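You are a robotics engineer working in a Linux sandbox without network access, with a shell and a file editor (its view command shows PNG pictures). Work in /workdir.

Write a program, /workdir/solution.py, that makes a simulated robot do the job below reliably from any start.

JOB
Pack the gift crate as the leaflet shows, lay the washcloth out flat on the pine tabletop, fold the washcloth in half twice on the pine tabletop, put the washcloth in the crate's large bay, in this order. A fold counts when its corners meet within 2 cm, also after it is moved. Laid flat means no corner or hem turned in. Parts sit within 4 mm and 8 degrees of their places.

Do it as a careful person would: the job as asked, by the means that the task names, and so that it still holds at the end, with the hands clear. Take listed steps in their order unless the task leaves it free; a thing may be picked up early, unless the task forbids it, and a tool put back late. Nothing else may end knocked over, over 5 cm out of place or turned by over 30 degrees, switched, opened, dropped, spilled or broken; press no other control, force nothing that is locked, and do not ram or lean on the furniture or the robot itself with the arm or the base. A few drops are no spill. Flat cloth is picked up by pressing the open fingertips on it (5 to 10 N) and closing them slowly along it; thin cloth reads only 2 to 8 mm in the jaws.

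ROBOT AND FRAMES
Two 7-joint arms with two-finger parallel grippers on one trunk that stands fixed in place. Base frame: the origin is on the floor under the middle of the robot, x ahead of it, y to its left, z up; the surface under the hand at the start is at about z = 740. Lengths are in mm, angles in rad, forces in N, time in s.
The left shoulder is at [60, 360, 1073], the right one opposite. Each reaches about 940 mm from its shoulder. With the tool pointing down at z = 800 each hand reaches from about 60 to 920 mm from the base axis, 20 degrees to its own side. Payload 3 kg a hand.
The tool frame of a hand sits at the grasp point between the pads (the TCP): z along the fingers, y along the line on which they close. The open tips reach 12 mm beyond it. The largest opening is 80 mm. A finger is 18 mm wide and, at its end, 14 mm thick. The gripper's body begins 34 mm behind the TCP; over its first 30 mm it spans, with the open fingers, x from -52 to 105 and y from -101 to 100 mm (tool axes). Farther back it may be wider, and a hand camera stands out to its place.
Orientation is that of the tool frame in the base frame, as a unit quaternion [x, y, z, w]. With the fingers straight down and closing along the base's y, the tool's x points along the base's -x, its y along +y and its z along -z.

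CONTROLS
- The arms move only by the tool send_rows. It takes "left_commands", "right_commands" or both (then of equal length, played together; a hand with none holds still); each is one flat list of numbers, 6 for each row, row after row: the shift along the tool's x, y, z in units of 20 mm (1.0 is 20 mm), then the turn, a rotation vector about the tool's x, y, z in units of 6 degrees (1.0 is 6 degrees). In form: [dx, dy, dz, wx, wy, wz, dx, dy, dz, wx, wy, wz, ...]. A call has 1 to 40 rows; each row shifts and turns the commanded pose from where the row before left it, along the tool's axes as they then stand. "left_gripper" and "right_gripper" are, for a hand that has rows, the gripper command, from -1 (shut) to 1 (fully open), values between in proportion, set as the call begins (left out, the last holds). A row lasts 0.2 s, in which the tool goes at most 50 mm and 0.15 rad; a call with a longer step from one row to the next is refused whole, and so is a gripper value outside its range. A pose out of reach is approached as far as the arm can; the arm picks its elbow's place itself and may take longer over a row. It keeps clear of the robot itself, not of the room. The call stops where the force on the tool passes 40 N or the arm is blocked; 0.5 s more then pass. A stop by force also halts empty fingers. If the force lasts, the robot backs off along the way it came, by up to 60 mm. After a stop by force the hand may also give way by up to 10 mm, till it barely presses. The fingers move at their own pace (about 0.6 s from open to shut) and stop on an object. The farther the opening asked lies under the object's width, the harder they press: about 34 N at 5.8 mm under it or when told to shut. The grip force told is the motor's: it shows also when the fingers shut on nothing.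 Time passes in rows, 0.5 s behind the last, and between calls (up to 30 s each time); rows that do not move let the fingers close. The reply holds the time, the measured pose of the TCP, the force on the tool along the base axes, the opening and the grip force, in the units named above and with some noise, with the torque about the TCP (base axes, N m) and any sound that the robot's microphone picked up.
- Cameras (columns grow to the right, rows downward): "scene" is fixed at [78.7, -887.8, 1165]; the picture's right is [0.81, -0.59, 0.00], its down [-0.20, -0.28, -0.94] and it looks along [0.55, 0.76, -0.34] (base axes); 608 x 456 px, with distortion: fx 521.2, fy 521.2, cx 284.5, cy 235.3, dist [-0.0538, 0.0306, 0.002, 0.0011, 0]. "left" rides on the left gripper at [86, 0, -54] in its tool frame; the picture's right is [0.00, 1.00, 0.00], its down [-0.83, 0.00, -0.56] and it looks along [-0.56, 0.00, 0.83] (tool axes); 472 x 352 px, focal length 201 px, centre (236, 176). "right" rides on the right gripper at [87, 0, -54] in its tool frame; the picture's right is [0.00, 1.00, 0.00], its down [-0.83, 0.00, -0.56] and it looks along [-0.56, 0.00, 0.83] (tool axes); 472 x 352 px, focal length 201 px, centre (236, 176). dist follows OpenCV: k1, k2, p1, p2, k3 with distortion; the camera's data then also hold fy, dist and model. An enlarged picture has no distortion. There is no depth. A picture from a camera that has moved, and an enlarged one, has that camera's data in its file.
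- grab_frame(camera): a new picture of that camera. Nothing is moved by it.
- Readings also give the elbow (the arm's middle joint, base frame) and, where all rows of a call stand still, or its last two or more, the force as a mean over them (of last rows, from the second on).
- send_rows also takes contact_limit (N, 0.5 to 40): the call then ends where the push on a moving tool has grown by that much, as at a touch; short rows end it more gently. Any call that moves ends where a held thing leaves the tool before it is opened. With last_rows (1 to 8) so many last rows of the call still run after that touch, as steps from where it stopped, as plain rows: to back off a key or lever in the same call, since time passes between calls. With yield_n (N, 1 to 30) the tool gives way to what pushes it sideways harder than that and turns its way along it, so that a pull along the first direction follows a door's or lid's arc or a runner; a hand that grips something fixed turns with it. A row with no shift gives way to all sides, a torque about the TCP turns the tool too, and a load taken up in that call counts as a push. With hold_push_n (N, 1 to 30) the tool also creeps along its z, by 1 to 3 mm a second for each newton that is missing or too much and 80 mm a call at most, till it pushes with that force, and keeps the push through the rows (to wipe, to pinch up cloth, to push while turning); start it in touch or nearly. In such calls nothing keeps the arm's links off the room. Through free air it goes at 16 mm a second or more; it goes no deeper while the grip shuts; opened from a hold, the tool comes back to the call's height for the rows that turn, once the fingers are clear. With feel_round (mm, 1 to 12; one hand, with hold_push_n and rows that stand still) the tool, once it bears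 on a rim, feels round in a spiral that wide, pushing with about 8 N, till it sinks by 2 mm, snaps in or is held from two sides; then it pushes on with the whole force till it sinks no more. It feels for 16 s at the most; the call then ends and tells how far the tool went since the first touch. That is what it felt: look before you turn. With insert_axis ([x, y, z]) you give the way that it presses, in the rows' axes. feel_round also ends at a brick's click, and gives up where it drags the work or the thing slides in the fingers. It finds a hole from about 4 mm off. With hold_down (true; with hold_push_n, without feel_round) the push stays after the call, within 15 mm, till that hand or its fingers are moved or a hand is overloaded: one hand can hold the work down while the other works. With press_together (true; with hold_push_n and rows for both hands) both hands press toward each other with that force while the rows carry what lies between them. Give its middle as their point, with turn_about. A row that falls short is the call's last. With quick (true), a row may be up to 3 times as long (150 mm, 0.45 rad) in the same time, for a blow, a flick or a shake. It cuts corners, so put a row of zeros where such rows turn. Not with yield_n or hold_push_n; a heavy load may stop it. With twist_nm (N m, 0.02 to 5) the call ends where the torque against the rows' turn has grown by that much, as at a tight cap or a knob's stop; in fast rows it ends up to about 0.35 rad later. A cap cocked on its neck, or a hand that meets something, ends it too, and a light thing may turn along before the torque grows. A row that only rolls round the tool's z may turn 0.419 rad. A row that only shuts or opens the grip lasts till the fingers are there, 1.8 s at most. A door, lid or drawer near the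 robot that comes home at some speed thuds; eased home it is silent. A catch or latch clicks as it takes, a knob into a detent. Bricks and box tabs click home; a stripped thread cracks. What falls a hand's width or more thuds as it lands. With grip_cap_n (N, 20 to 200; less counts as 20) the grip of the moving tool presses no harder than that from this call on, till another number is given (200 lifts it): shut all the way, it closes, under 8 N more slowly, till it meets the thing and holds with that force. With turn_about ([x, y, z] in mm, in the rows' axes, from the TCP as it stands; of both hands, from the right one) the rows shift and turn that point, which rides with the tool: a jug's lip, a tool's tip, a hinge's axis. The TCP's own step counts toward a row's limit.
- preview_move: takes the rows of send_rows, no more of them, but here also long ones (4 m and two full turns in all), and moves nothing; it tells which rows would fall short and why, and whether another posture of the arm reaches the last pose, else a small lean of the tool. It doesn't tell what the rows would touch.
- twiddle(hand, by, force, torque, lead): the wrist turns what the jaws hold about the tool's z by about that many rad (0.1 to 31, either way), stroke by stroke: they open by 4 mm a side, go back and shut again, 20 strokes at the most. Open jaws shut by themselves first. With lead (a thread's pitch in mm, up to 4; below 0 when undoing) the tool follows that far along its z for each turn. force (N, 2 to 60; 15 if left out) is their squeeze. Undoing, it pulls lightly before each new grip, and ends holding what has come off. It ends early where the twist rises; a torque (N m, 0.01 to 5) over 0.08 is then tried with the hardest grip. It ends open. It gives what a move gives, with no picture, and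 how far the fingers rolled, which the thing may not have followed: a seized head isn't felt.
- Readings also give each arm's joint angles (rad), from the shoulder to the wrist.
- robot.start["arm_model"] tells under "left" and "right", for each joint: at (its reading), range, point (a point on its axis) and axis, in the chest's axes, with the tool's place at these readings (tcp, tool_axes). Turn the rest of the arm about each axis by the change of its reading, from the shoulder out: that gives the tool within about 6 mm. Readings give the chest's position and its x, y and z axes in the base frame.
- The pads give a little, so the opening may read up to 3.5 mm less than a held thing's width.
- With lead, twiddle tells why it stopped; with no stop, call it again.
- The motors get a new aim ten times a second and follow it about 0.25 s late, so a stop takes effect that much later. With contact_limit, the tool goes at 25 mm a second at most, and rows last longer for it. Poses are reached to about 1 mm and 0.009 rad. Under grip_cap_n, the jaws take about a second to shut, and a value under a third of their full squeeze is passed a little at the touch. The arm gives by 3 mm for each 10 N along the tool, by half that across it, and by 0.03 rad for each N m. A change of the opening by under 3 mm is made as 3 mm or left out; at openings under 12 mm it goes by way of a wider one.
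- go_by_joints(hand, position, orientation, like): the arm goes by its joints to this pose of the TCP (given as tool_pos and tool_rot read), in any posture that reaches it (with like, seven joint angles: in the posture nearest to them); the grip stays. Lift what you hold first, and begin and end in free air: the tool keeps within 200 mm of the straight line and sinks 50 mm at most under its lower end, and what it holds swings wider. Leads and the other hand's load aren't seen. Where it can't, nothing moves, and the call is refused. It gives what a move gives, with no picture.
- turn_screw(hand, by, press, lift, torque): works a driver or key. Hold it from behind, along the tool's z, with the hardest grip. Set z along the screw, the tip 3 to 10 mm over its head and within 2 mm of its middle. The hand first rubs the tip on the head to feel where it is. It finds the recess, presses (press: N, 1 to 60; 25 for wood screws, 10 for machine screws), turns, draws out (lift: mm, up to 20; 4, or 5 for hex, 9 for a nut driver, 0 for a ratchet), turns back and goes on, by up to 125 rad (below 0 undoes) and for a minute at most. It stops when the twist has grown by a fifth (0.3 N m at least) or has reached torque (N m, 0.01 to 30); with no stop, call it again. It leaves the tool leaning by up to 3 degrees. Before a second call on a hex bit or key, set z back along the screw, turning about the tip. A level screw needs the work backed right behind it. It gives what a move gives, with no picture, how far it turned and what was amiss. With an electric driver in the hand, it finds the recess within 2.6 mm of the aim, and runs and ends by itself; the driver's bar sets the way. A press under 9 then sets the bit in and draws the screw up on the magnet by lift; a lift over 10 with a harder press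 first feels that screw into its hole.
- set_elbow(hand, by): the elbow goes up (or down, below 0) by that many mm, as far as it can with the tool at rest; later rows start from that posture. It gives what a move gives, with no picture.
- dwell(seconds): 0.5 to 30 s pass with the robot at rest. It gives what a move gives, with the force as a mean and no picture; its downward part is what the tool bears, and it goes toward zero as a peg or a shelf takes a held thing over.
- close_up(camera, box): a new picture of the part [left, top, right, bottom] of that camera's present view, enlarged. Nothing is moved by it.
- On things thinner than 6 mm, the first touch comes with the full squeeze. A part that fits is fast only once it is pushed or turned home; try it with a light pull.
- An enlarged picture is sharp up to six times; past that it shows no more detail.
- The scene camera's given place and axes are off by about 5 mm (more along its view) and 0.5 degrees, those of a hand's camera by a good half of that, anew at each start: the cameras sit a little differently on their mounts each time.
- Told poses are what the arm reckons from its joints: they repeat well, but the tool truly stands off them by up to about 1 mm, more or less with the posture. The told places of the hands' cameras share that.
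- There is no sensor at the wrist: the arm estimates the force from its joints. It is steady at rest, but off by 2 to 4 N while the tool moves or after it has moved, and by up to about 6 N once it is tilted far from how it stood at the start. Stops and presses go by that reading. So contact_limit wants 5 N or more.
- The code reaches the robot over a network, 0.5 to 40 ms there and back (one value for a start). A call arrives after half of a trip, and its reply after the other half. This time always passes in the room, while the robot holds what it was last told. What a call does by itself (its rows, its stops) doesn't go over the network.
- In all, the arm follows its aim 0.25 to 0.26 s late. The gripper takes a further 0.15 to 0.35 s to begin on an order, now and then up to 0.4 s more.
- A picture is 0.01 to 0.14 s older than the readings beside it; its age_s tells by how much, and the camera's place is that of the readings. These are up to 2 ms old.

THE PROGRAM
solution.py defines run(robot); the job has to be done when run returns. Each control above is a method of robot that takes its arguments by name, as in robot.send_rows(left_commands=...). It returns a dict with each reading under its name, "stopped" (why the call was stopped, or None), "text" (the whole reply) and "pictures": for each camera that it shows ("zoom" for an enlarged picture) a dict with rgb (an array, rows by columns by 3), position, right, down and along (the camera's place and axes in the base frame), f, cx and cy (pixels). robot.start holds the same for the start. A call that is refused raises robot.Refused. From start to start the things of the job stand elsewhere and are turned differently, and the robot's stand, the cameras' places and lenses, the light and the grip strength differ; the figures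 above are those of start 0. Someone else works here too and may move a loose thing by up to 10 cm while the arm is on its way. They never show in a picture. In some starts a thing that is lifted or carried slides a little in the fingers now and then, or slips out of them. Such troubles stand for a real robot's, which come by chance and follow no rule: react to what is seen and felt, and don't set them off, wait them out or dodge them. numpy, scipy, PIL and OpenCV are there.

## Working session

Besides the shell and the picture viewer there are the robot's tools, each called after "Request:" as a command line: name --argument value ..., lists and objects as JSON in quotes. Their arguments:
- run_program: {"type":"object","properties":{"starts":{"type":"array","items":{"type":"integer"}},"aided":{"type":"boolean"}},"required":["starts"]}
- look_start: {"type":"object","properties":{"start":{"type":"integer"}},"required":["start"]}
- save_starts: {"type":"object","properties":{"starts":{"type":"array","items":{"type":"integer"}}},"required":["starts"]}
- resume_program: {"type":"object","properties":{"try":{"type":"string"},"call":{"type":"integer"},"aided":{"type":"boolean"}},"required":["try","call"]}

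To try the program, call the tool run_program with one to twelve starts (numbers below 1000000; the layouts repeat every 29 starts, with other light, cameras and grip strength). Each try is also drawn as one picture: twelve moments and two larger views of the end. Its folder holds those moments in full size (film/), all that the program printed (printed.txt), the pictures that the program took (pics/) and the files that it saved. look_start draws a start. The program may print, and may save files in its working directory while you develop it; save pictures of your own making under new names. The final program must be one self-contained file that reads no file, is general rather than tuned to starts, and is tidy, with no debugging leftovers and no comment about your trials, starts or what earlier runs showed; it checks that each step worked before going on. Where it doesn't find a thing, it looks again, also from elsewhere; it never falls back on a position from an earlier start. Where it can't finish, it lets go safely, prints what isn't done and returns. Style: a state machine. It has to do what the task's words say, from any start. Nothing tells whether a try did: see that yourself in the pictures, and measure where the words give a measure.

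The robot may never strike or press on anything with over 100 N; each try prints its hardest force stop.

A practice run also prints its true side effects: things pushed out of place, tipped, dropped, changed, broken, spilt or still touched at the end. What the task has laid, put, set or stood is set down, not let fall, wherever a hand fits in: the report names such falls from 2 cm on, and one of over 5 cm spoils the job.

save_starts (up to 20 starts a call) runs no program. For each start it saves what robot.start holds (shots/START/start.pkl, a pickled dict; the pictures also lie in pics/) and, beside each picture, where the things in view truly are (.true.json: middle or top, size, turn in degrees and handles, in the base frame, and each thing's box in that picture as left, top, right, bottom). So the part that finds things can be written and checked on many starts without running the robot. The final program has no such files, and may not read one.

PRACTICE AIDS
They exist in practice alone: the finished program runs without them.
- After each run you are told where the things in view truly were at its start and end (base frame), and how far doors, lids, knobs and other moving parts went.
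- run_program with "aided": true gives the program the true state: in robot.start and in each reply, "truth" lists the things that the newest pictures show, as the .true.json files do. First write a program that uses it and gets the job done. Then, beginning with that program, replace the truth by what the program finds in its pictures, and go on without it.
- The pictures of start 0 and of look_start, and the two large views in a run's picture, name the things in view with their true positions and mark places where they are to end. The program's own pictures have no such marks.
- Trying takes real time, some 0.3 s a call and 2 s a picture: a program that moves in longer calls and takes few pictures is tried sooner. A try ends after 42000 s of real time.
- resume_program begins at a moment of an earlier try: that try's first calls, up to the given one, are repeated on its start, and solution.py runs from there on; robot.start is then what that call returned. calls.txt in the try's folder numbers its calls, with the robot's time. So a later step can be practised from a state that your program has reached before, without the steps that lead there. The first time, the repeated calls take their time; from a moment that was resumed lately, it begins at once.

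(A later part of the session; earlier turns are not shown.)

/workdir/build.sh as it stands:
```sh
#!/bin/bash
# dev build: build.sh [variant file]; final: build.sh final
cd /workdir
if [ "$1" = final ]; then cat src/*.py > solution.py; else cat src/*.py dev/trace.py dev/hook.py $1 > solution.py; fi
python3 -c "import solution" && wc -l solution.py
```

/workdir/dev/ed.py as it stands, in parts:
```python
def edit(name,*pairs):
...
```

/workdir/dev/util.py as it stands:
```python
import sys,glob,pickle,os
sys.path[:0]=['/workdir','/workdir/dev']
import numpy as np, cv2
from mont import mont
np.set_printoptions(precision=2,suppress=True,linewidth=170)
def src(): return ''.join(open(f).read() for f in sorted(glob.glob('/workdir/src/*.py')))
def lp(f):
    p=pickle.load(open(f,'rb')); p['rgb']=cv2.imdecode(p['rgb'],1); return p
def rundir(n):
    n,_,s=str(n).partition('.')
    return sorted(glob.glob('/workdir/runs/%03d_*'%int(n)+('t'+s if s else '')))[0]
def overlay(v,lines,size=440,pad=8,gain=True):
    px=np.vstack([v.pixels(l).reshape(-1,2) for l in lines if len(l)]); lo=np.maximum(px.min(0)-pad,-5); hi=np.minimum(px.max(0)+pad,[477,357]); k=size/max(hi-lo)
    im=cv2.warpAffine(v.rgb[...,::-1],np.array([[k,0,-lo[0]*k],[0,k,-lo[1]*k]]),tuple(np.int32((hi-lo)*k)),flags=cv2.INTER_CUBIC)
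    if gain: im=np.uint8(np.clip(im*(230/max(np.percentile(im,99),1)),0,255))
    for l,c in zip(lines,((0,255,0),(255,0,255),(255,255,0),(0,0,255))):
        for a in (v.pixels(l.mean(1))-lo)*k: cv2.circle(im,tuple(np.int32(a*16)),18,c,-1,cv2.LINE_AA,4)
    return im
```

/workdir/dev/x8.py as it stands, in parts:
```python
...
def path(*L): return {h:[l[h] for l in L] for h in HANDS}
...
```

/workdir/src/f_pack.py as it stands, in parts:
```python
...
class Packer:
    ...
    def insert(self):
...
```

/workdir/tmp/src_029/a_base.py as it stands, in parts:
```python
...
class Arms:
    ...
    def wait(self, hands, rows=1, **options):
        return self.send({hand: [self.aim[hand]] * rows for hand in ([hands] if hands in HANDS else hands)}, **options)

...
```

```bash
cd /workdir; cat src/a_base.py src/i_job.py
```

```text
import collections
import contextlib
import functools
import itertools

import cv2
import numpy as np
from scipy import ndimage
from scipy.optimize import least_squares
from scipy.spatial.transform import Rotation

HANDS = ("left", "right")
SHOULDER = {"left": np.array([60.0, 360.0, 1073.0]), "right": np.array([60.0, -360.0, 1073.0])}
TABLE_Z = 740.0
TIP = 12.0                      # fingertips beyond the TCP
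CAMERA = np.array([86.0, 0.0, -54.0])   # in the tool frame
UPPER_ARM, FOREARM = 326.6, 392.8
FOREARM_CRANK = 0.212           # between the forearm's axis and the line from elbow to wrist
WRIST_BEND = 12.0               # a straighter wrist may flip over
WRIST_REACH = 706.0             # shoulder to wrist, a little short of the straight arm
WRIST_ROOM = 280.0              # the least that the wrist stays ahead of the shoulder
WRIST_ROLL = (-3.648, 2.077)    # range of the last joint
ELBOW_ROLL = 0.45               # of the third joint, with the elbow up and a little out
DOWN = np.diag([-1.0, 1.0, -1.0])
UP = np.array([0.0, 0.0, 1.0])


class Trouble(Exception):
    """A step did not work; the state machine decides whether to try it again."""


# ---------------------------------------------------------------- geometry

def other(hand):
    return HANDS[hand == "left"]


def unit(v):
    return np.asarray(v, float) / max(np.linalg.norm(v), 1e-9)


def wrap(angle, period=360.0):
    return (angle + period / 2) % period - period / 2


def bearing(v):
    return float(np.degrees(np.arctan2(v[1], v[0])))


def heading(angle):
    return np.array([np.cos(np.radians(angle)), np.sin(np.radians(angle))])


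def about_z(angle):
    return Rotation.from_euler("z", angle, degrees=True).as_matrix()


def at(xy, height):
    """The point that lies so high above the tabletop."""
    return np.array([xy[0], xy[1], TABLE_Z + height])


class Pose:
    """A tool pose: position, yaw from the straight-down stance, and the way the fingers lean (degrees)."""

    def __init__(self, pos, yaw=0.0, lean=(0.0, 0.0)):
        self.pos, self.yaw, self.lean = np.array(pos, float), float(yaw), np.array(lean, float)

    @classmethod
    def from_matrix(cls, pos, rot, yaw_near):
        lean = unit(rot[:2, 2]) * np.degrees(np.arccos(np.clip(-rot[2, 2], -1, 1)))
        turn = cls(pos, 0, lean).tilt.T @ rot @ DOWN
        return cls(pos, yaw_near + wrap(bearing(turn[:, 0]) - yaw_near), lean)

    @property
    def tilt(self):
        return Rotation.from_rotvec(np.radians([self.lean[1], -self.lean[0], 0])).as_matrix()

    @property
    def rot(self):
        return self.tilt @ about_z(self.yaw) @ DOWN

    def shifted(self, by):
        return Pose(self.pos + np.pad(np.asarray(by, float), (0, 3 - len(by))), self.yaw, self.lean)

    def raised_to(self, height):
        return Pose(at(self.pos, height), self.yaw, self.lean)

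    def toward(self, other, share):
        return Pose(self.pos + (other.pos - self.pos) * share, self.yaw + (other.yaw - self.yaw) * share,
                    self.lean + (other.lean - self.lean) * share)

    def place(self, points):
        """Points of the tool frame in the base frame."""
        return np.asarray(points, float) @ self.rot.T + self.pos


def yaw_range(hand, pos, margin=14.0):
    """The yaws that the wrist allows at a place."""
    out = bearing(np.asarray(pos)[:2] - SHOULDER[hand][:2])
    low, high = np.degrees(WRIST_ROLL) if hand == "left" else -np.degrees(WRIST_ROLL[::-1])
    return out + low + margin, out + high - margin


def allowed_yaws(hand, pos, yaw, period=360.0, margin=14.0):
    low, high = yaw_range(hand, pos, margin)
    return list(np.arange(low + (yaw - low) % period, high, period))


def wrist_bend(wrist, along):
    """How far (degrees) the tool is bent down or aside from the forearm, with the elbow up."""
    far, out = np.linalg.norm(wrist), unit(wrist[:2])
    elbow = np.arccos(np.clip((FOREARM ** 2 + far ** 2 - UPPER_ARM ** 2) / (2 * FOREARM * far), -1, 1))
    forearm = np.arccos(-wrist[2] / far) - elbow - FOREARM_CRANK
    aside = np.arcsin(abs(along[1] * out[0] - along[0] * out[1]))
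    return np.degrees(forearm - np.arctan2(along[:2] @ out, -along[2]) + 0.6 * aside)


def reach_left(hand, pose):
    """How much farther the arm could stretch, draw in or straighten its wrist; below zero the pose is out of reach."""
    along = pose.rot[:, 2]
    flange = pose.pos - 207.0 * along - SHOULDER[hand]
    wrist = flange - 88.0 * unit(flange - along * (flange @ along))
    return min(WRIST_REACH - np.linalg.norm(wrist), flange[0] - WRIST_ROOM, 3.0 * (wrist_bend(wrist, along) - WRIST_BEND))


def leaned_to_reach(hand, pose, most=50.0):
    """The pose with the fingers leaned away from the shoulder just as far as the reach needs."""
    out = unit((pose.pos - SHOULDER[hand])[:2])
    leaned = (Pose(pose.pos, pose.yaw, pose.lean + out * angle) for angle in np.arange(0.0, most + 1, 2.0))
    return max(leaned, key=lambda p: min(reach_left(hand, p), 0.0))


def viewing_pose(hand, target, yaw, distance, pitch=0.0):
    """A pose in reach from which the hand's camera has the target in the clear part of its picture."""
    out = unit((target - SHOULDER[hand])[:2])
    sight = CAMERA + distance * unit([-0.33, 0.0, 0.95])
    poses = (Pose(target, yaw, heading(yaw) * pitch + out * angle) for angle in sorted(range(-30, 50, 2), key=abs))
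    return max((pose.shifted(-pose.rot @ sight) for pose in poses), key=lambda pose: min(reach_left(hand, pose), 15.0))


class View:
    """A picture with its camera."""

    def __init__(self, picture, mount=None):
        self.rgb = picture["rgb"]
        self.f, self.centre = picture["f"], np.array([picture["cx"], picture["cy"]]) - 0.5
        self.told_pos = np.array(picture["position"], float)
        axes = np.column_stack([picture[k] for k in ("right", "down", "along")])
        self.told_axes = Rotation.from_matrix(axes).as_matrix()
        self.correct(np.zeros(6) if mount is None else mount)

    def correct(self, mount):
        """Apply the camera's error on its mount: a shift and a turn in its own axes."""
        self.pos = self.told_pos + self.told_axes @ mount[:3]
        self.axes = self.told_axes @ Rotation.from_rotvec(mount[3:]).as_matrix()

    def pixels(self, points):
        seen = (np.asarray(points, float) - self.pos) @ self.axes
        return seen[..., :2] / np.maximum(seen[..., 2:], 1e-3) * self.f + self.centre

    def rays(self, pixels):
        flat = (np.asarray(pixels, float) - self.centre) / self.f
        rays = np.concatenate([flat, np.ones_like(flat[..., :1])], -1) @ self.axes.T
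        return rays / np.linalg.norm(rays, axis=-1, keepdims=True)

    def on_level(self, pixels, height):
        rays = self.rays(pixels)
        return self.pos + rays * (TABLE_Z + height - self.pos[2]) / np.minimum(rays[..., 2:], -1e-3)

    def shows(self, points, margin=0.0):
        px = self.pixels(points)
        return np.all((px >= margin) & (px <= np.array(self.rgb.shape[1::-1]) - 1 - margin), -1)

    def behind_fingers(self, points):
        """Whether the points lie in the part of the picture that the hand itself takes up."""
        seen = (np.asarray(points, float) - self.pos) @ self.axes
        return seen[..., 1] > 0.2 * seen[..., 2]

    @staticmethod
    def read(image, pixels):
        px = np.clip(pixels, -1e4, 1e4).astype(np.float32)
        return cv2.remap(image, px[..., 0], px[..., 1], cv2.INTER_LINEAR, borderMode=cv2.BORDER_REPLICATE)

    def sample(self, points, image=None):
        return self.read(self.rgb if image is None else image, self.pixels(points))


class Grid:
    """A raster over the table: rows run along x, columns along y."""

    def __init__(self, low, high, step=1.0):
        self.low, self.step = np.array(low, float), step
        self.xy = np.stack(np.meshgrid(*(np.arange(a, b, step) for a, b in zip(low, high)), indexing="ij"), -1)

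    def level(self, height):
        return np.concatenate([self.xy, np.full_like(self.xy[..., :1], TABLE_Z + height)], -1)

    def to_table(self, cells):
        """OpenCV's (column, row) as (x, y)."""
        return np.asarray(cells, float)[..., ::-1] * self.step + self.low

    def read(self, image, xy):
        cells = np.moveaxis((np.asarray(xy, float) - self.low) / self.step, -1, 0)
        return ndimage.map_coordinates(image.astype(np.float32), cells.reshape(2, -1), order=1).reshape(cells.shape[1:])


# ---------------------------------------------------------------- the robot

class Arms:
    """The robot's controls in terms of poses in the base frame."""

    def __init__(self, robot):
        self.robot, self.now = robot, robot.start
        self.mount = {hand: np.zeros(6) for hand in HANDS}
        self.aim = {hand: self.pose(hand) for hand in HANDS}    # where the next rows begin
        self.readings = dict.fromkeys(HANDS, 1)                 # how many readings that rests on

    def pose(self, hand):
        pos = np.array(self.now[hand + "_tool_pos"])
        roll = np.degrees(self.now[hand + "_joint angles"][6])
        near = bearing(pos - SHOULDER[hand]) + (roll if hand == "left" else -roll)
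        return Pose.from_matrix(pos, Rotation.from_quat(self.now[hand + "_tool_rot"]).as_matrix(), near)

    def gap(self, hand):
        return self.now[hand + "_finger_gap"]

    def force(self, hand):
        return np.array(self.now.get(hand + "_mean force", self.now[hand + "_wrist_force"]))

    def height(self, hand):
        return self.pose(hand).pos[2] - TABLE_Z

    def send(self, poses, gap=None, **options):
        """Play one row for each pose, with one hand or both; returns why the call was stopped, if it was."""
        for hand, own in poses.items():
            options[hand + "_commands"] = self.rows([self.aim[hand]] + own)
            opening = gap.get(hand) if isinstance(gap, dict) else gap
            if opening is not None:
                options[hand + "_gripper"] = float(np.clip(opening / 40.0 - 1, -1, 1))
        self.now = self.robot.send_rows(**options)
        stopped = self.now["stopped"] or ("out of reach" if "out of reach" in self.now["text"] else None)
        for hand, own in poses.items():
            self.track(hand, None if stopped or "hold_push_n" in options else own[-1])
        return stopped

    def track(self, hand, goal):
        """Each move ends a little off its aim, so the aim is averaged over the readings since the last stop."""
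        read = self.pose(hand)
        if goal is None or np.linalg.norm(goal.pos - read.pos) + abs(goal.yaw - read.yaw) > 2.5:
            self.aim[hand], self.readings[hand] = read, 0
        elif goal is not self.aim[hand]:
            self.readings[hand] = min(self.readings[hand] + 1, 5)
            self.aim[hand] = goal.toward(read, 1 / self.readings[hand])

    def wait(self, hands, rows=1, **options):
        return self.send({hand: [self.aim[hand]] * rows for hand in ([hands] if hands in HANDS else hands)}, **options)

    def move(self, paths, step=46.0, rest=0, **options):
        """Lead the hands in step through their waypoints; `step` is mm a row, for all legs or for each."""
        paths = {hand: [path] if isinstance(path, Pose) else list(path) for hand, path in paths.items()}
        legs = max(map(len, paths.values()))
        paths = {hand: [self.aim[hand]] + path + path[-1:] * (legs - len(path)) for hand, path in paths.items()}
        poses = {hand: [] for hand in paths}
        for leg, length in enumerate(np.broadcast_to(step, legs)):
            ends = [path[leg:leg + 2] for path in paths.values()]
            count = int(np.ceil(max(max(np.linalg.norm(b.pos - a.pos) / length, 0.1,
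                                        (abs(b.yaw - a.yaw) + np.linalg.norm(b.lean - a.lean)) / 8.4)
                                    for a, b in ends)))
            for hand, (a, b) in zip(paths, ends):
                poses[hand] += [a.toward(b, (k + 1) / count) for k in range(count)]
        poses = {hand: own + own[-1:] * rest for hand, own in poses.items()}
        for first in range(0, max(map(len, poses.values())), 40):
            stopped = self.send({hand: own[first:first + 40] for hand, own in poses.items()}, **options)
            if stopped:
                return stopped
        return None

    def relax(self, hand):
        """Bring an elbow that has wandered aside back up; the tool has to be in free air."""
        joints, pose = np.array(self.now[hand + "_joint angles"]), self.pose(hand)
        if abs(joints[2] - ELBOW_ROLL) > 0.5:
            joints[[0, 2, 4]] = joints[0] + joints[2] - ELBOW_ROLL, ELBOW_ROLL, 0.0
            with contextlib.suppress(self.robot.Refused):
                self.now = self.robot.go_by_joints(hand=hand, position=pose.pos.tolist(), like=joints.tolist(),
                                                   orientation=list(self.now[hand + "_tool_rot"]))
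                self.track(hand, None)

    @staticmethod
    def rows(poses):
        rows = []
        for a, b in itertools.pairwise(poses):
            shift = a.rot.T @ (b.pos - a.pos)
            turn = Rotation.from_matrix(a.rot.T @ b.rot).as_rotvec()
            shift *= min(1.0, 49.5 / max(np.linalg.norm(shift), 1e-9))
            turn *= min(1.0, 0.149 / max(np.linalg.norm(turn), 1e-9))
            rows += np.round(np.r_[shift / 20.0, np.degrees(turn) / 6.0], 6).tolist()
        return rows

    def look(self, hand, points=None, margin=6.0):
        """A picture from a hand's camera, enlarged to the given points if there are any."""
        if points is None:
            return View(self.robot.grab_frame(camera=hand)["pictures"][hand], self.mount[hand])
        whole = self.camera_at(hand, self.pose(hand))
        size = np.array(whole.rgb.shape[1::-1])
        px = whole.pixels(points)
        low = np.clip(px.min(0) - margin, 0, size - 24)
        high = np.clip(px.max(0) + margin, low + 24, size)
        reply = self.robot.close_up(camera=hand, box=[int(v) for v in np.r_[low, high]])
        return View(reply["pictures"]["zoom"], self.mount[hand])

    def camera_at(self, hand, pose):
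        """Where a hand's camera would be, with the tool at this pose."""
        start = self.robot.start
        view = View(start["pictures"][hand])
        turn = pose.rot @ Rotation.from_quat(start[hand + "_tool_rot"]).as_matrix().T
        view.told_pos = pose.pos + turn @ (view.told_pos - start[hand + "_tool_pos"])
        view.told_axes = turn @ view.told_axes
        view.correct(self.mount[hand])
        return view


# ---------------------------------------------------------------- the state machine

class Job:
    """Each state is a method that returns the next state. Trouble in one leads to its recovery, a few times at most."""
    STEPS = "pack the crate", "lay the washcloth flat", "fold it once", "fold it twice", "put it in the bay"
    MOST_DETOURS = 20       # moves of parts that do not end in a seat

    def __init__(self, robot):
        self.robot, self.arms = robot, Arms(robot)
        self.scene = Scene(self.arms)
        self.packer, self.folder = Packer(self.scene), Folder(self.scene)
        self.shape = None       # the washcloth as last seen
        self.steps_done = self.detours = 0
        self.troubles = collections.Counter()

    def run(self):
        recovery = {
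            self.find_crate: (self.find_crate, 5), self.find_parts: (self.find_crate, 3),
            self.pick: (self.put_back, 14), self.carry: (self.put_back, 12), self.insert: (self.put_back, 10),
            self.set_down: (self.put_back, 10), self.nudge: (self.find_crate, 3),
            self.put_back: (self.find_crate, 5), self.check_crate: (self.find_crate, 3),
            self.spread: (self.free_hands, 16), self.shake_out: (self.free_hands, 6),
        }
        state = self.find_crate
        while state:
            try:
                state = state()
            except (Trouble, self.robot.Refused) as trouble:
                print(f"{state.__name__}: {trouble}")
                self.troubles[state] += 1
                fallback, most = recovery.get(state, (self.free_hands, 4))
                state = fallback if self.troubles[state] <= most else self.give_up
        undone = self.STEPS[self.steps_done:]
        print("Not done: " + ", ".join(undone) if undone else "The job is done.")

    def find_crate(self):
        scene = self.scene
        views = [scene.find_crate(), self.arms.look("left")]
        if scene.table is None:
            scene.calibrate("right")
            scene.find_bounds(views + scene.survey()[0])
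        else:
            scene.view_of("right", scene.crate.insert_hull(), 0, 220)
            if not scene.sight_crate("right", 7.0):
                raise Trouble("the crate does not show clearly")
        if "left" not in scene.calibrated:
            scene.calibrate("left")
            scene.sight_left_edge()
        return self.find_parts

    def find_parts(self):
        self.scene.find_parts()
        return self.pick

    def pick(self):
        if not self.packer.plan():
            return self.nudge
        self.packer.pick()
        return self.carry if self.packer.move.final else self.set_down

    def set_down(self):
        self.packer.set_down()
        return self.after_detour(self.find_parts if isinstance(self.packer.move.part, Toppled) else self.pick)

    def nudge(self):
        self.packer.nudge()
        return self.after_detour(self.find_crate)

    def after_detour(self, state):
        self.detours += 1
        return state if self.detours <= self.MOST_DETOURS else self.give_up

    def carry(self):
        self.packer.carry()
        return self.insert

    def insert(self):
        self.packer.insert()
        return self.pick if self.packer.next_part() else self.check_crate

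    def put_back(self):
        self.packer.put_back()
        return self.find_crate

    def confirm(self, step, worked=True):
        """Count the step as done, and those after it as still to do."""
        self.steps_done = self.STEPS.index(step) + bool(worked)
        if not worked:
            raise Trouble(f"it did not work to {step}")

    def check_crate(self):
        self.packer.check_seats()
        self.confirm("pack the crate")
        self.scene.park("right")
        return self.spread

    def spread(self):
        self.steps_done = 1
        self.folder.spread(self.shape or self.folder.survey())
        self.shape = self.folder.smooth()
        self.confirm("lay the washcloth flat", self.shape.is_flat())
        return self.fold_once

    def fold_once(self):
        self.folder.fold_once(self.shape)
        self.shape = self.folder.survey(6.0)
        self.confirm("fold it once", self.shape.is_strip())
        return self.fold_twice

    def fold_twice(self):
        self.folder.fold_twice(self.shape)
        self.shape = self.folder.survey(15.0)
        self.confirm("fold it twice", self.shape.is_packet())
        return self.stow

    def stow(self):
        self.folder.stow(self.shape)
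        self.shape = self.folder.view_bay()
        self.confirm("put it in the bay", self.shape.is_packet(8.0) and self.folder.in_bay(self.shape))
        return self.finish

    def free_hands(self):
        """Let go of the washcloth and go on from the shape that it has; after two failures on one shape, begin anew."""
        self.folder.let_go()
        self.shape = self.folder.survey(6.0)
        if self.shape.is_flat():
            self.confirm("lay the washcloth flat")
            return self.fold_once
        if self.shape.line[:, 1].min() < self.folder.crate_side() - 20:
            return self.shake_out
        if self.steps_done == 3 and self.shape.is_strip() and self.troubles[self.fold_twice] % 2:
            return self.fold_twice
        if self.steps_done == 4 and self.shape.is_packet() and self.troubles[self.stow] % 2:
            return self.stow
        laid_ends = self.folder.laid_ends
        hopeful = self.troubles[self.spread] % 2 and (laid_ends is None or self.shape.shows_whole_hem(laid_ends))
        return self.spread if hopeful or not self.shape.is_crumpled() else self.shake_out

    def shake_out(self):
        self.steps_done = 1
        self.shape = self.folder.shake_out(self.shape)
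        self.troubles[self.spread] += self.troubles[self.spread] % 2
        return self.spread

    def give_up(self):
        with contextlib.suppress(Trouble, self.robot.Refused):
            self.folder.let_go() if self.steps_done else self.packer.put_back()
        return self.finish

    def finish(self):
        for hand in HANDS:
            with contextlib.suppress(Trouble, self.robot.Refused):
                self.scene.park(hand)


def run(robot):
    Job(robot).run()
```

```bash
cd /workdir; cat dev/hook.py dev/v1.py dev/i5.py dev/ed.py; ls runs | tail -30
```

```text
np.set_printoptions(precision=1,suppress=True,linewidth=170,legacy='1.25')
import functools,traceback
def _wrap(cls,name,after=None,before=None):
    f=getattr(cls,name)
    @functools.wraps(f)
    def g(s,*a,**k):
        if before: before(s,*a)
        r=f(s,*a,**k)
        if after: after(s,r,*a)
        return r
    setattr(cls,name,g)
def side(R,c,r=190):
    v=View(R.start['pictures']['scene']); px=v.pixels(c); s=r*v.f/np.linalg.norm(c-v.pos)
    try: R.close_up(camera='scene',box=[int(max(0,px[0]-s)),int(max(0,px[1]-s*.75)),int(min(607,px[0]+s)),int(min(455,px[1]+s*.75))])
    except R.Refused: pass
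_O=[]
def cloth_log(R,tag,pic=True):
    t=R.truth.get('washcloth')
    if not t: return
    if pic: side(R,np.array(t['centre']),170); t=R.truth['washcloth']
    c=np.array(t['own_corners'])
    if tag=='FOLD1' or not _O:
        o=np.argsort(c[:,1]); _O[:]=sorted(o[:2],key=lambda i:c[i,2])+sorted(o[2:],key=lambda i:-c[i,2])
    c=c[_O]; I=lambda a:str(np.round(a).astype(int).tolist()).replace(' ','')
    if tag=='FOLD1': print(tag,I(c[1]-c[0]),I(c[2]-c[3]),'top',t['top_z']-740)
    elif tag=='FLAT': print(tag,t['lies_open'],t['top_z']-740)
    else: print(tag,I(c[1:]-c[0]),'max %.0f'%np.linalg.norm(c[:,None,:2]-c[:,:2],axis=2).max(),'top',t['top_z']-740)
_wrap(Packer,'plan',lambda s,r:print('PLAN',*((r.part.name,type(r.part).__name__,r.hand,r.pitch,r.width,round(r.take.yaw),'->',round(r.leave.yaw),round(r.leave.lean@heading(r.leave.yaw)),r.final,r.goal) if r else ())))
_wrap(Scene,'examine',lambda s,r,p:print('EXAM',p.name,getattr(p.posture,'tilt',0)//1,p.spot))
_wrap(Packer,'lower',lambda s,r,*a:print('DEPTH',s.move.part.name,round(r,1)))
_wrap(Part,'measure',lambda s,r,*a:print('  meas',s.name,a[1],r[0],round(r[1],2)))
_wrap(Part,'shows_at',lambda s,r,*a:print('  shows',s.name,round(float(r),2)))
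_wrap(Crate,'measure',lambda s,r,*a:print('  crate',r[0],round(r[1],2)))
_wrap(Crate,'calibrate',lambda s,r,*a:print('CAL',r[0],r[1][:3],np.degrees(r[1][3:]),round(r[2],2)))
_wrap(Scene,'sight_left_edge',lambda s,r,*a:print('BOUNDS',np.array(list(vars(s.table).values())+list(vars(s.leaflet).values()))))
_wrap(Cloth,'survey',lambda s,r,*a:print('SHAPE %.2f'%(r.area/SIDE**2),r.sides().round(),r.misses(r.quad()).round()))
_wrap(Cloth,'corner_at',lambda s,r,*a:print('  corner',r))
_wrap(Folder,"view_bay",lambda s,r,*a:print("INBAY %.2f"%(r.area/SIDE**2),r.sides().round(),r.misses(r.quad()).round(),s.in_bay(r)))
_wrap(Cloth,'check_hold',before=lambda s,hands,*a:print('HOLD',[s.arms.gap(h) for h in hands]))
_wrap(Cloth,'grip_faces',before=lambda s,x,n:n==4 and cloth_log(s.arms.robot,'TWIST',False))
_wrap(Job,'confirm',before=lambda s,step,*a:Job.STEPS.index(step) and cloth_log(s.robot,(0,'FLAT','FOLD1','FOLD2','BAY')[Job.STEPS.index(step)]))
def variant(J,n): pass
def run(robot):
    try:
        J=Job(Tracer(robot)); variant(J,_start_no()); J.run()
    except Exception: print('CRASH',traceback.format_exc())
    finally: print('CPU',round(_tm.process_time())); _pad()
def cloth_only(J):
    def skip():
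        for p in J.scene.parts: p.packed=True
        J.confirm("pack the crate"); J.scene.park("right"); return J.spread
    skip.__name__='skip'; J.find_parts=skip
def fail_once(J,name):
    f=getattr(J,name); done=[]
    def g():
        r=f()
        if done: return r
        done.append(1); print('FORCED',name); J.shape=J.folder.survey(6.0); return J.shake_out
    g.__name__=name; setattr(J,name,g)
def time_limit(J,t):
    f=J.free_hands
    def free_hands(): return J.give_up if J.arms.now['time']>t else f()
    J.free_hands=free_hands
def variant(J,n):
    cloth_only(J); time_limit(J,480)
    v={112:'A stow',131:'DR stow',73:'AR fold_twice',125:'D stow',58:'AR stow',117:'D stow',128:'DR stow',122:'A stow',121:'DR fold_once',118:'AR',124:'A fold_once',126:'DR stow'}[n].split(); print('VARIANT',v)
    if v[1:]: fail_once(J,v[1])
    if 'D' in v[0]: Folder.shake_yaw=lambda s,y:y+180 if y<-60 else y-180
    if 'R' in v[0]:
        Folder.FLIP_SHIFT=-1.0; gf=Cloth.grip_faces
        def g(s,x,n):
            gf(s,x,n)
            if n==4:
                s.lead({'left':[Pose(at((x,s.table.left+5),25),0,(0,-75)),Pose(at((x,s.table.left-15),42),0,(0,-45))]},step=15)
                s.arms.wait('left',2,gap=24); s.arms.wait('left',gap=0); s.check_hold(['left'],8.7); cloth_log(s.arms.robot,'REGRIP')
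        Cloth.grip_faces=g
# corner offsets call by call from FOLD1 on
import glob,re,sys,numpy as np,ast
I=lambda a:','.join('%d'%v for v in a)
for s in sys.argv[2].split(','):
    d='runs/%s_start%s'%(sys.argv[1],s); c=O=None; o=[]; last=None
    for l in open(d+'/printed.txt'):
        m=re.match(r'  #(\d+) t\S+ L\[(\d+)\].*? g(\S+)',l)
        if m: call='%s[%s]g%.0f'%(m[1],m[2],float(m[3]))
        if l.startswith('        cloth'):
            c=np.array(ast.literal_eval(l.split()[1]))
            if O is not None:
                k=c[O]; t=(I(k[1]-k[0]),I(k[2]-k[3]),I(k[3]-k[0]))
                if last is None or abs(k-last).max()>2: o.append('%s R%s L%s B%s'%(call,*t)); last=k
        if l.startswith('FOLD1'): q=np.argsort(c[:,1]); O=sorted(q[:2],key=lambda i:c[i,2])+sorted(q[2:],key=lambda i:-c[i,2])
    print(s,' | '.join(o))
def edit(name,*pairs):
    import glob
    f=glob.glob(f'/workdir/src/{name}_*.py')[0] if len(name)==1 else name; s=open(f).read()
    for p in pairs:
        if len(p)==2:
            assert s.count(p[0])==1,(name,s.count(p[0]),p[0][:70]); s=s.replace(*p)
        else:
            assert s.count(p[0])==1,(name,s.count(p[0]),p[0][:70]); a=s.index(p[0]); b=s.index(p[1],a+1) if p[1] else len(s); s=s[:a]+p[2]+s[b:]
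    open(f,'w').write(s)
026_start245
026_start246
026_start247
026_start248
026_start249
027_start240
027_start241
027_start242
027_start243
027_start244
027_start246
027_start247
027_start249
028_start239
028_start240
028_start241
028_start242
028_start243
028_start244
028_start245
028_start246
028_start247
029_start239
029_start240
029_start241
029_start242
029_start244
029_start245
029_start246
029_start247
```

```bash
cd /workdir; cat dev/trace.py | head -80; python3 dev/i5.py 026 244,246,240 | cut -c1-1500
```

```text
# ---- development tracing (not part of the final program)
import pickle as _pk, time as _tm
class Tracer:
    def __init__(s,robot):
        s.r=robot; s.start=robot.start; s.Refused=robot.Refused; s.n=0; s.seen=set(); s.truth={}; s.t0=_tm.time(); s.read=robot.start; s._tr(robot.start)
    def _tr(s,r):
        s.last=r.get('truth') or []
        for t in s.last: s.truth[t['name']]=t
    def __getattr__(s,name):
        def f(**kw):
            try: r=getattr(s.r,name)(**kw)
            except s.r.Refused as e:
                print('   REFUSED',name,e); raise
            s.n+=1; s._tr(r)
            if name in('grab_frame','close_up'):
                p=dict(list(r['pictures'].values())[0]); p['cam']=kw['camera']; p['truth']=r.get('truth'); p['read']={k:v for k,v in s.read.items() if k not in('pictures','truth','text','arm_model')}
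                p['rgb']=cv2.imencode('.png',p['rgb'])[1]
                _pk.dump(p,open('c%03d.pkl'%s.n,'wb')); print('  #%d %s %s'%(s.n,name,kw))
            elif 'time' in r:
                s.read=r
                o='  #%d t%.1f'%(s.n,r['time'])
                for h in HANDS:
                    if h+'_commands' in kw or kw.get('hand')==h:
                        a=Arms(s); a.now=r; p=a.pose(h)
                        o+=' %s[%d] %s y%.1f l%s F%s g%.1f'%(h[0].upper(),len(kw.get(h+'_commands',[]))//6,r[h+'_tool_pos'],p.yaw,np.round(p.lean,1).tolist(),np.round(a.force(h),1).tolist(),r[h+'_finger_gap'])
                o+=' '+' '.join('%s=%s'%(k,v) for k,v in kw.items() if 'comm' not in k and 'gripper' not in k)
                if r['stopped']: o+=' STOP '+str(r['stopped'])
                ex=[l for l in r['text'].split('\n') if not l.startswith(('time','left_','right_','chest','left joints','right joints'))]
                if ex: o+=' TXT '+' | '.join(ex)
                print(o.replace(', ',','))
                for t in r.get('truth') or []:
                    if 'foot_top_z' in t:
                        k=(t['name'],tuple(t['centre']),t['yaw'],t['tilt'])
                        if k not in s.seen and s.n>3: print('        ~',t['name'],np.int32(t['centre']).tolist(),'y%d t%d'%(t['yaw'],t['tilt']))
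                        s.seen.add(k)
                    if t['name']=='washcloth' and t['own_corners']!=s.__dict__.get('lc'):
                        s.lc=t['own_corners']; print('        cloth',str(np.int32(t['own_corners']).tolist()).replace(', ',','),t.get('lies_open'),t['top_z'],{k:v for k,v in t.items() if k not in('own_corners','corners','name','box','centre','top_z','lies_open')} or '')
            return r
        return f

def _pad():
    print(' '*2100)
def _start_no():
    import os,re
    m=re.search(r'start(\d+)',os.getcwd())
    return int(m.group(1))
244 179[5]g60 R-6,7,6 L-7,2,4 B4,296,-8 | 187[40]g5 R-6,4,6 L-8,-15,-7 B1,25,53 | 188[1]g5 R-6,3,6 L-8,-17,-12 B3,17,46 | 189[1]g30 R-6,4,5 L-6,-7,-7 B-1,3,24 | 190[7]g30 R-6,3,5 L-5,-7,-5 B-2,1,17 | 199[12]g50 R3,7,7 L-9,6,-6 B27,14,19 | 205[1]g50 R3,7,5 L-8,5,-7 B26,15,16 | 211[36]g10 R2,-3,5 L-10,7,-2 B25,-6,21 | 212[17]g10 R0,-7,7 L-10,8,-4 B22,-13,26 | 213[1]g30 R2,-3,9 L-6,9,-3 B17,-18,33 | 214[12]g30 R3,-1,6 L-6,8,-6 B18,-10,17
246 197[7]g60 R-4,5,4 L-3,1,6 B-2,296,-10 | 204[1]g5 R-4,5,4 L-5,0,8 B0,296,-14 | 205[40]g5 R-4,4,5 L-6,-22,-9 B0,29,50 | 206[1]g5 R-4,5,5 L-6,-24,-16 B2,24,46 | 207[1]g30 R-4,5,5 L-2,-7,-7 B-4,2,23 | 208[7]g30 R-4,5,5 L-2,-6,-6 B-5,1,16 | 215[4]g50 R-4,5,5 L-4,-6,-6 B-6,4,16 | 216[12]g50 R5,4,6 L-7,5,-9 B11,8,20 | 217[17]g80 R3,3,6 L-5,4,-7 B8,9,16 | 221[1]g9 R3,3,5 L-7,4,-11 B10,9,20 | 222[36]g9 R1,-2,6 L-9,15,-12 B9,-14,27 | 223[17]g9 R-2,-7,16 L-8,13,-12 B4,-19,36 | 224[1]g30 R0,0,8 L-5,6,-6 B0,-13,23 | 225[12]g30 R-2,1,6 L-5,5,-6 B1,-9,17
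240 179[7]g60 R-3,4,5 L-2,1,6 B-2,295,-11 | 187[40]g5 R-3,3,7 L-3,-16,-6 B-4,25,47 | 188[1]g5 R-3,3,6 L-3,-15,-8 B-3,16,37 | 189[1]g30 R-3,2,7 L-1,-9,-7 B-5,2,24 | 190[7]g30 R-4,2,6 L0,-9,-6 B-7,1,17 | 198[12]g49 R4,4,7 L-8,3,-8 B5,7,19 | 203[1]g10 R3,3,5 L-10,1,-12 B6,9,22 | 204[36]g9 R2,-2,5 L-11,13,-14 B5,-17,24 | 205[17]g9 R0,-2,6 L-11,13,-15 B3,-17,29 | 206[1]g29 R0,-1,8 L-8,8,-5 B1,-10,17 | 207[12]g29 R0,3,6 L-7,8,-6 B2,-7,17
```

```bash
cd /workdir; n=$(grep -n '^FOLD2' runs/026_start244/printed.txt | cut -d: -f1); sed -n "$((n-4)),$((n+40))p" runs/026_start244/printed.txt | cut -c1-220
```

```text
  #193 grab_frame {'camera': 'left'}
  #194 close_up {'camera': 'left', 'box': [167, 62, 296, 188]}
SHAPE 0.24 [148. 141. 151. 146.] [ 0.  0.  5. 14.]
  #195 close_up {'camera': 'scene', 'box': [116, 195, 242, 290]}
FOLD2 [[-6,3,5],[-7,-6,12],[-2,1,17]] max 9 top 38.0
  #196 t380.9 L[6] [531.2,221.2,840.2] y3.6 l[-0.0,0.1] F[0.5,0.1,1.3] g50.2 
  #197 t382.0 L[3] [531.1,223.3,776.9] y4.0 l[-0.0,0.2] F[0.6,-0.4,5.1] g50.2 
        cloth [[460,143,755],[462,150,749],[468,147,743],[466,150,760]] 0.25 780.0 
  #198 t383.4 L[4] [530.6,222.3,775.4] y4.0 l[-0.0,0.3] F[-0.0,0.2,5.6] g50.2 hold_push_n=7
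        cloth [[460,142,755],[462,150,749],[468,147,743],[466,150,760]] 0.25 779.0 
  #199 t386.3 L[12] [537.1,378.1,767.1] y-90.2 l[-0.0,-0.2] F[0.6,-4.4,5.4] g49.8 hold_push_n=7
        cloth [[446,440,756],[431,427,750],[428,420,743],[455,434,762]] 0.26 787.0 
  #200 t390.2 L[17] [531.0,453.4,926.9] y0.3 l[-14.1,-0.3] F[1.4,-1.2,-0.4] g79.9 
        cloth [[445,441,754],[431,427,749],[428,421,744],[453,435,760]] 0.27 781.0 
  #201 close_up {'camera': 'left', 'box': [117, 0, 354, 196]}
  corner [455.  443.3]
  #202 t394.2 L[14] [529.6,368.0,840.0] y-90.1 l[0.2,-0.1] F[-0.3,1.1,1.7] g49.8 
  #203 t395.3 L[3] [528.9,369.7,776.1] y-90.2 l[-0.3,0.2] F[-1.1,-0.2,1.8] g49.8 
        cloth [[445,441,754],[431,428,749],[428,421,743],[453,435,760]] 0.26 783.0 
  #204 t396.7 L[4] [529.2,369.4,771.2] y-90.2 l[-0.2,0.2] F[-0.3,-0.0,1.4] g49.8 hold_push_n=7
        cloth [[446,441,754],[431,428,749],[428,421,743],[454,435,760]] 0.26 786.0 
  #205 t397.4 L[1] [529.2,378.4,769.8] y-89.8 l[0.2,0.0] F[-0.6,-2.6,3.0] g49.8 hold_push_n=7
        cloth [[446,448,752],[431,435,748],[428,428,743],[454,443,759]] 0.26 784.0 
  #206 t401.4 L[17] [525.0,451.9,929.6] y0.0 l[-14.0,0.2] F[0.2,-1.3,-0.7] g79.9 
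        cloth [[444,448,750],[430,435,747],[427,428,743],[452,443,757]] 0.27 775.0 
  #207 close_up {'camera': 'left', 'box': [117, 0, 352, 194]}
  corner [428.3 429.5]
TWIST [[3,7,4],[17,20,7],[25,15,14]] max 29 top 35.0
  #208 t405.2 L[16] [488.7,448.5,747.1] y-0.2 l[-0.3,-90.1] F[-1.1,0.6,0.4] g79.9 
  #209 t406.4 L[3] [488.6,438.1,748.0] y-0.2 l[-0.3,-90.1] F[-1.7,1.7,-0.2] g79.9 contact_limit=9
  #210 t407.9 L[1] [488.6,438.1,748.2] y-0.2 l[-0.3,-90.0] F[-1.7,1.5,0.3] g9.9 grip_cap_n=200
        cloth [[445,447,754],[431,435,749],[428,428,743],[454,442,758]] 0.27 775.0 
HOLD [9.9]
  #211 t415.6 L[36] [474.7,-195.6,936.1] y-0.7 l[-0.4,-45.2] F[-0.6,-0.4,0.7] g9.6 
        cloth [[430,-193,943],[417,-197,929],[415,-194,924],[440,-200,945]] 0.14 948.0 
  #212 t419.6 L[17] [477.2,-39.4,798.3] y-1.2 l[-1.0,-45.3] F[-0.7,0.5,0.8] g9.6 
        cloth [[432,-35,803],[420,-37,788],[420,-30,781],[442,-43,807]] 0.24 810.0 
  #213 t420.7 L[1] [476.8,-38.3,797.8] y-1.2 l[-1.0,-45.2] F[-0.5,0.3,0.2] g29.7 
        cloth [[432,-29,796],[423,-23,775],[421,-20,766],[438,-38,799]] 0.24 807.0 
  #214 t423.7 L[12] [478.6,-2.8,928.1] y0.2 l[-14.1,0.1] F[-0.1,-1.8,1.8] g29.7 
        cloth [[435,-17,761],[426,-16,756],[423,-15,750],[441,-25,767]] 0.25 793.0 
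  #215 t425.2 L[5] [560.1,-80.8,1000.5] y0.1 l[-14.1,0.2] F[-1.1,-0.2,-0.7] g79.9 
  #216 close_up {'camera': 'left', 'box': [154, 152, 311, 249]}
  crate [554.9 -81.2  -0.6   0. ] 0.69
  #217 close_up {'camera': 'left', 'box': [80, 0, 387, 212]}
```

```bash
cd /workdir; python3 - <<'E'
import sys; sys.path.insert(0,'dev')
from ed import edit
edit('h',
("turn=0.0, gap=80, height=21.0):","turn=0.0, gap=80, height=21.0, push=7, rows=4):"),
("""self.arms.wait("left", 4, hold_push_n=7)""","""self.arms.wait("left", rows, hold_push_n=push)"""),
("step=14, hold_push_n=7)","step=14, hold_push_n=push)"),
("self.twist - skew, 50, 36)","self.twist - skew, **self.PACKET_PRESS)"),
("-90, 0, 50, 36)","-90, 0, **self.PACKET_PRESS)"),
("    FLIP_SHIFT = -6.0\n","    PACKET_PRESS = dict(gap=68, height=35.0, push=11, rows=8)      # firm enough that the four layers slide as one\n    FLIP_SHIFT = -6.0\n"))
E
./build.sh; timeout 500 python3 dev/dry.py 0,5,15 2>&1 | tail -30 | cut -c1-200
```

```text
2328 solution.py
Traceback (most recent call last):
  File "/workdir/dev/dry.py", line 54, in <module>
    for n in map(int,sys.argv[1:]):
             ~~~^^^^^^^^^^^^^^^^^^
ValueError: invalid literal for int() with base 10: '0,5,15'
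```

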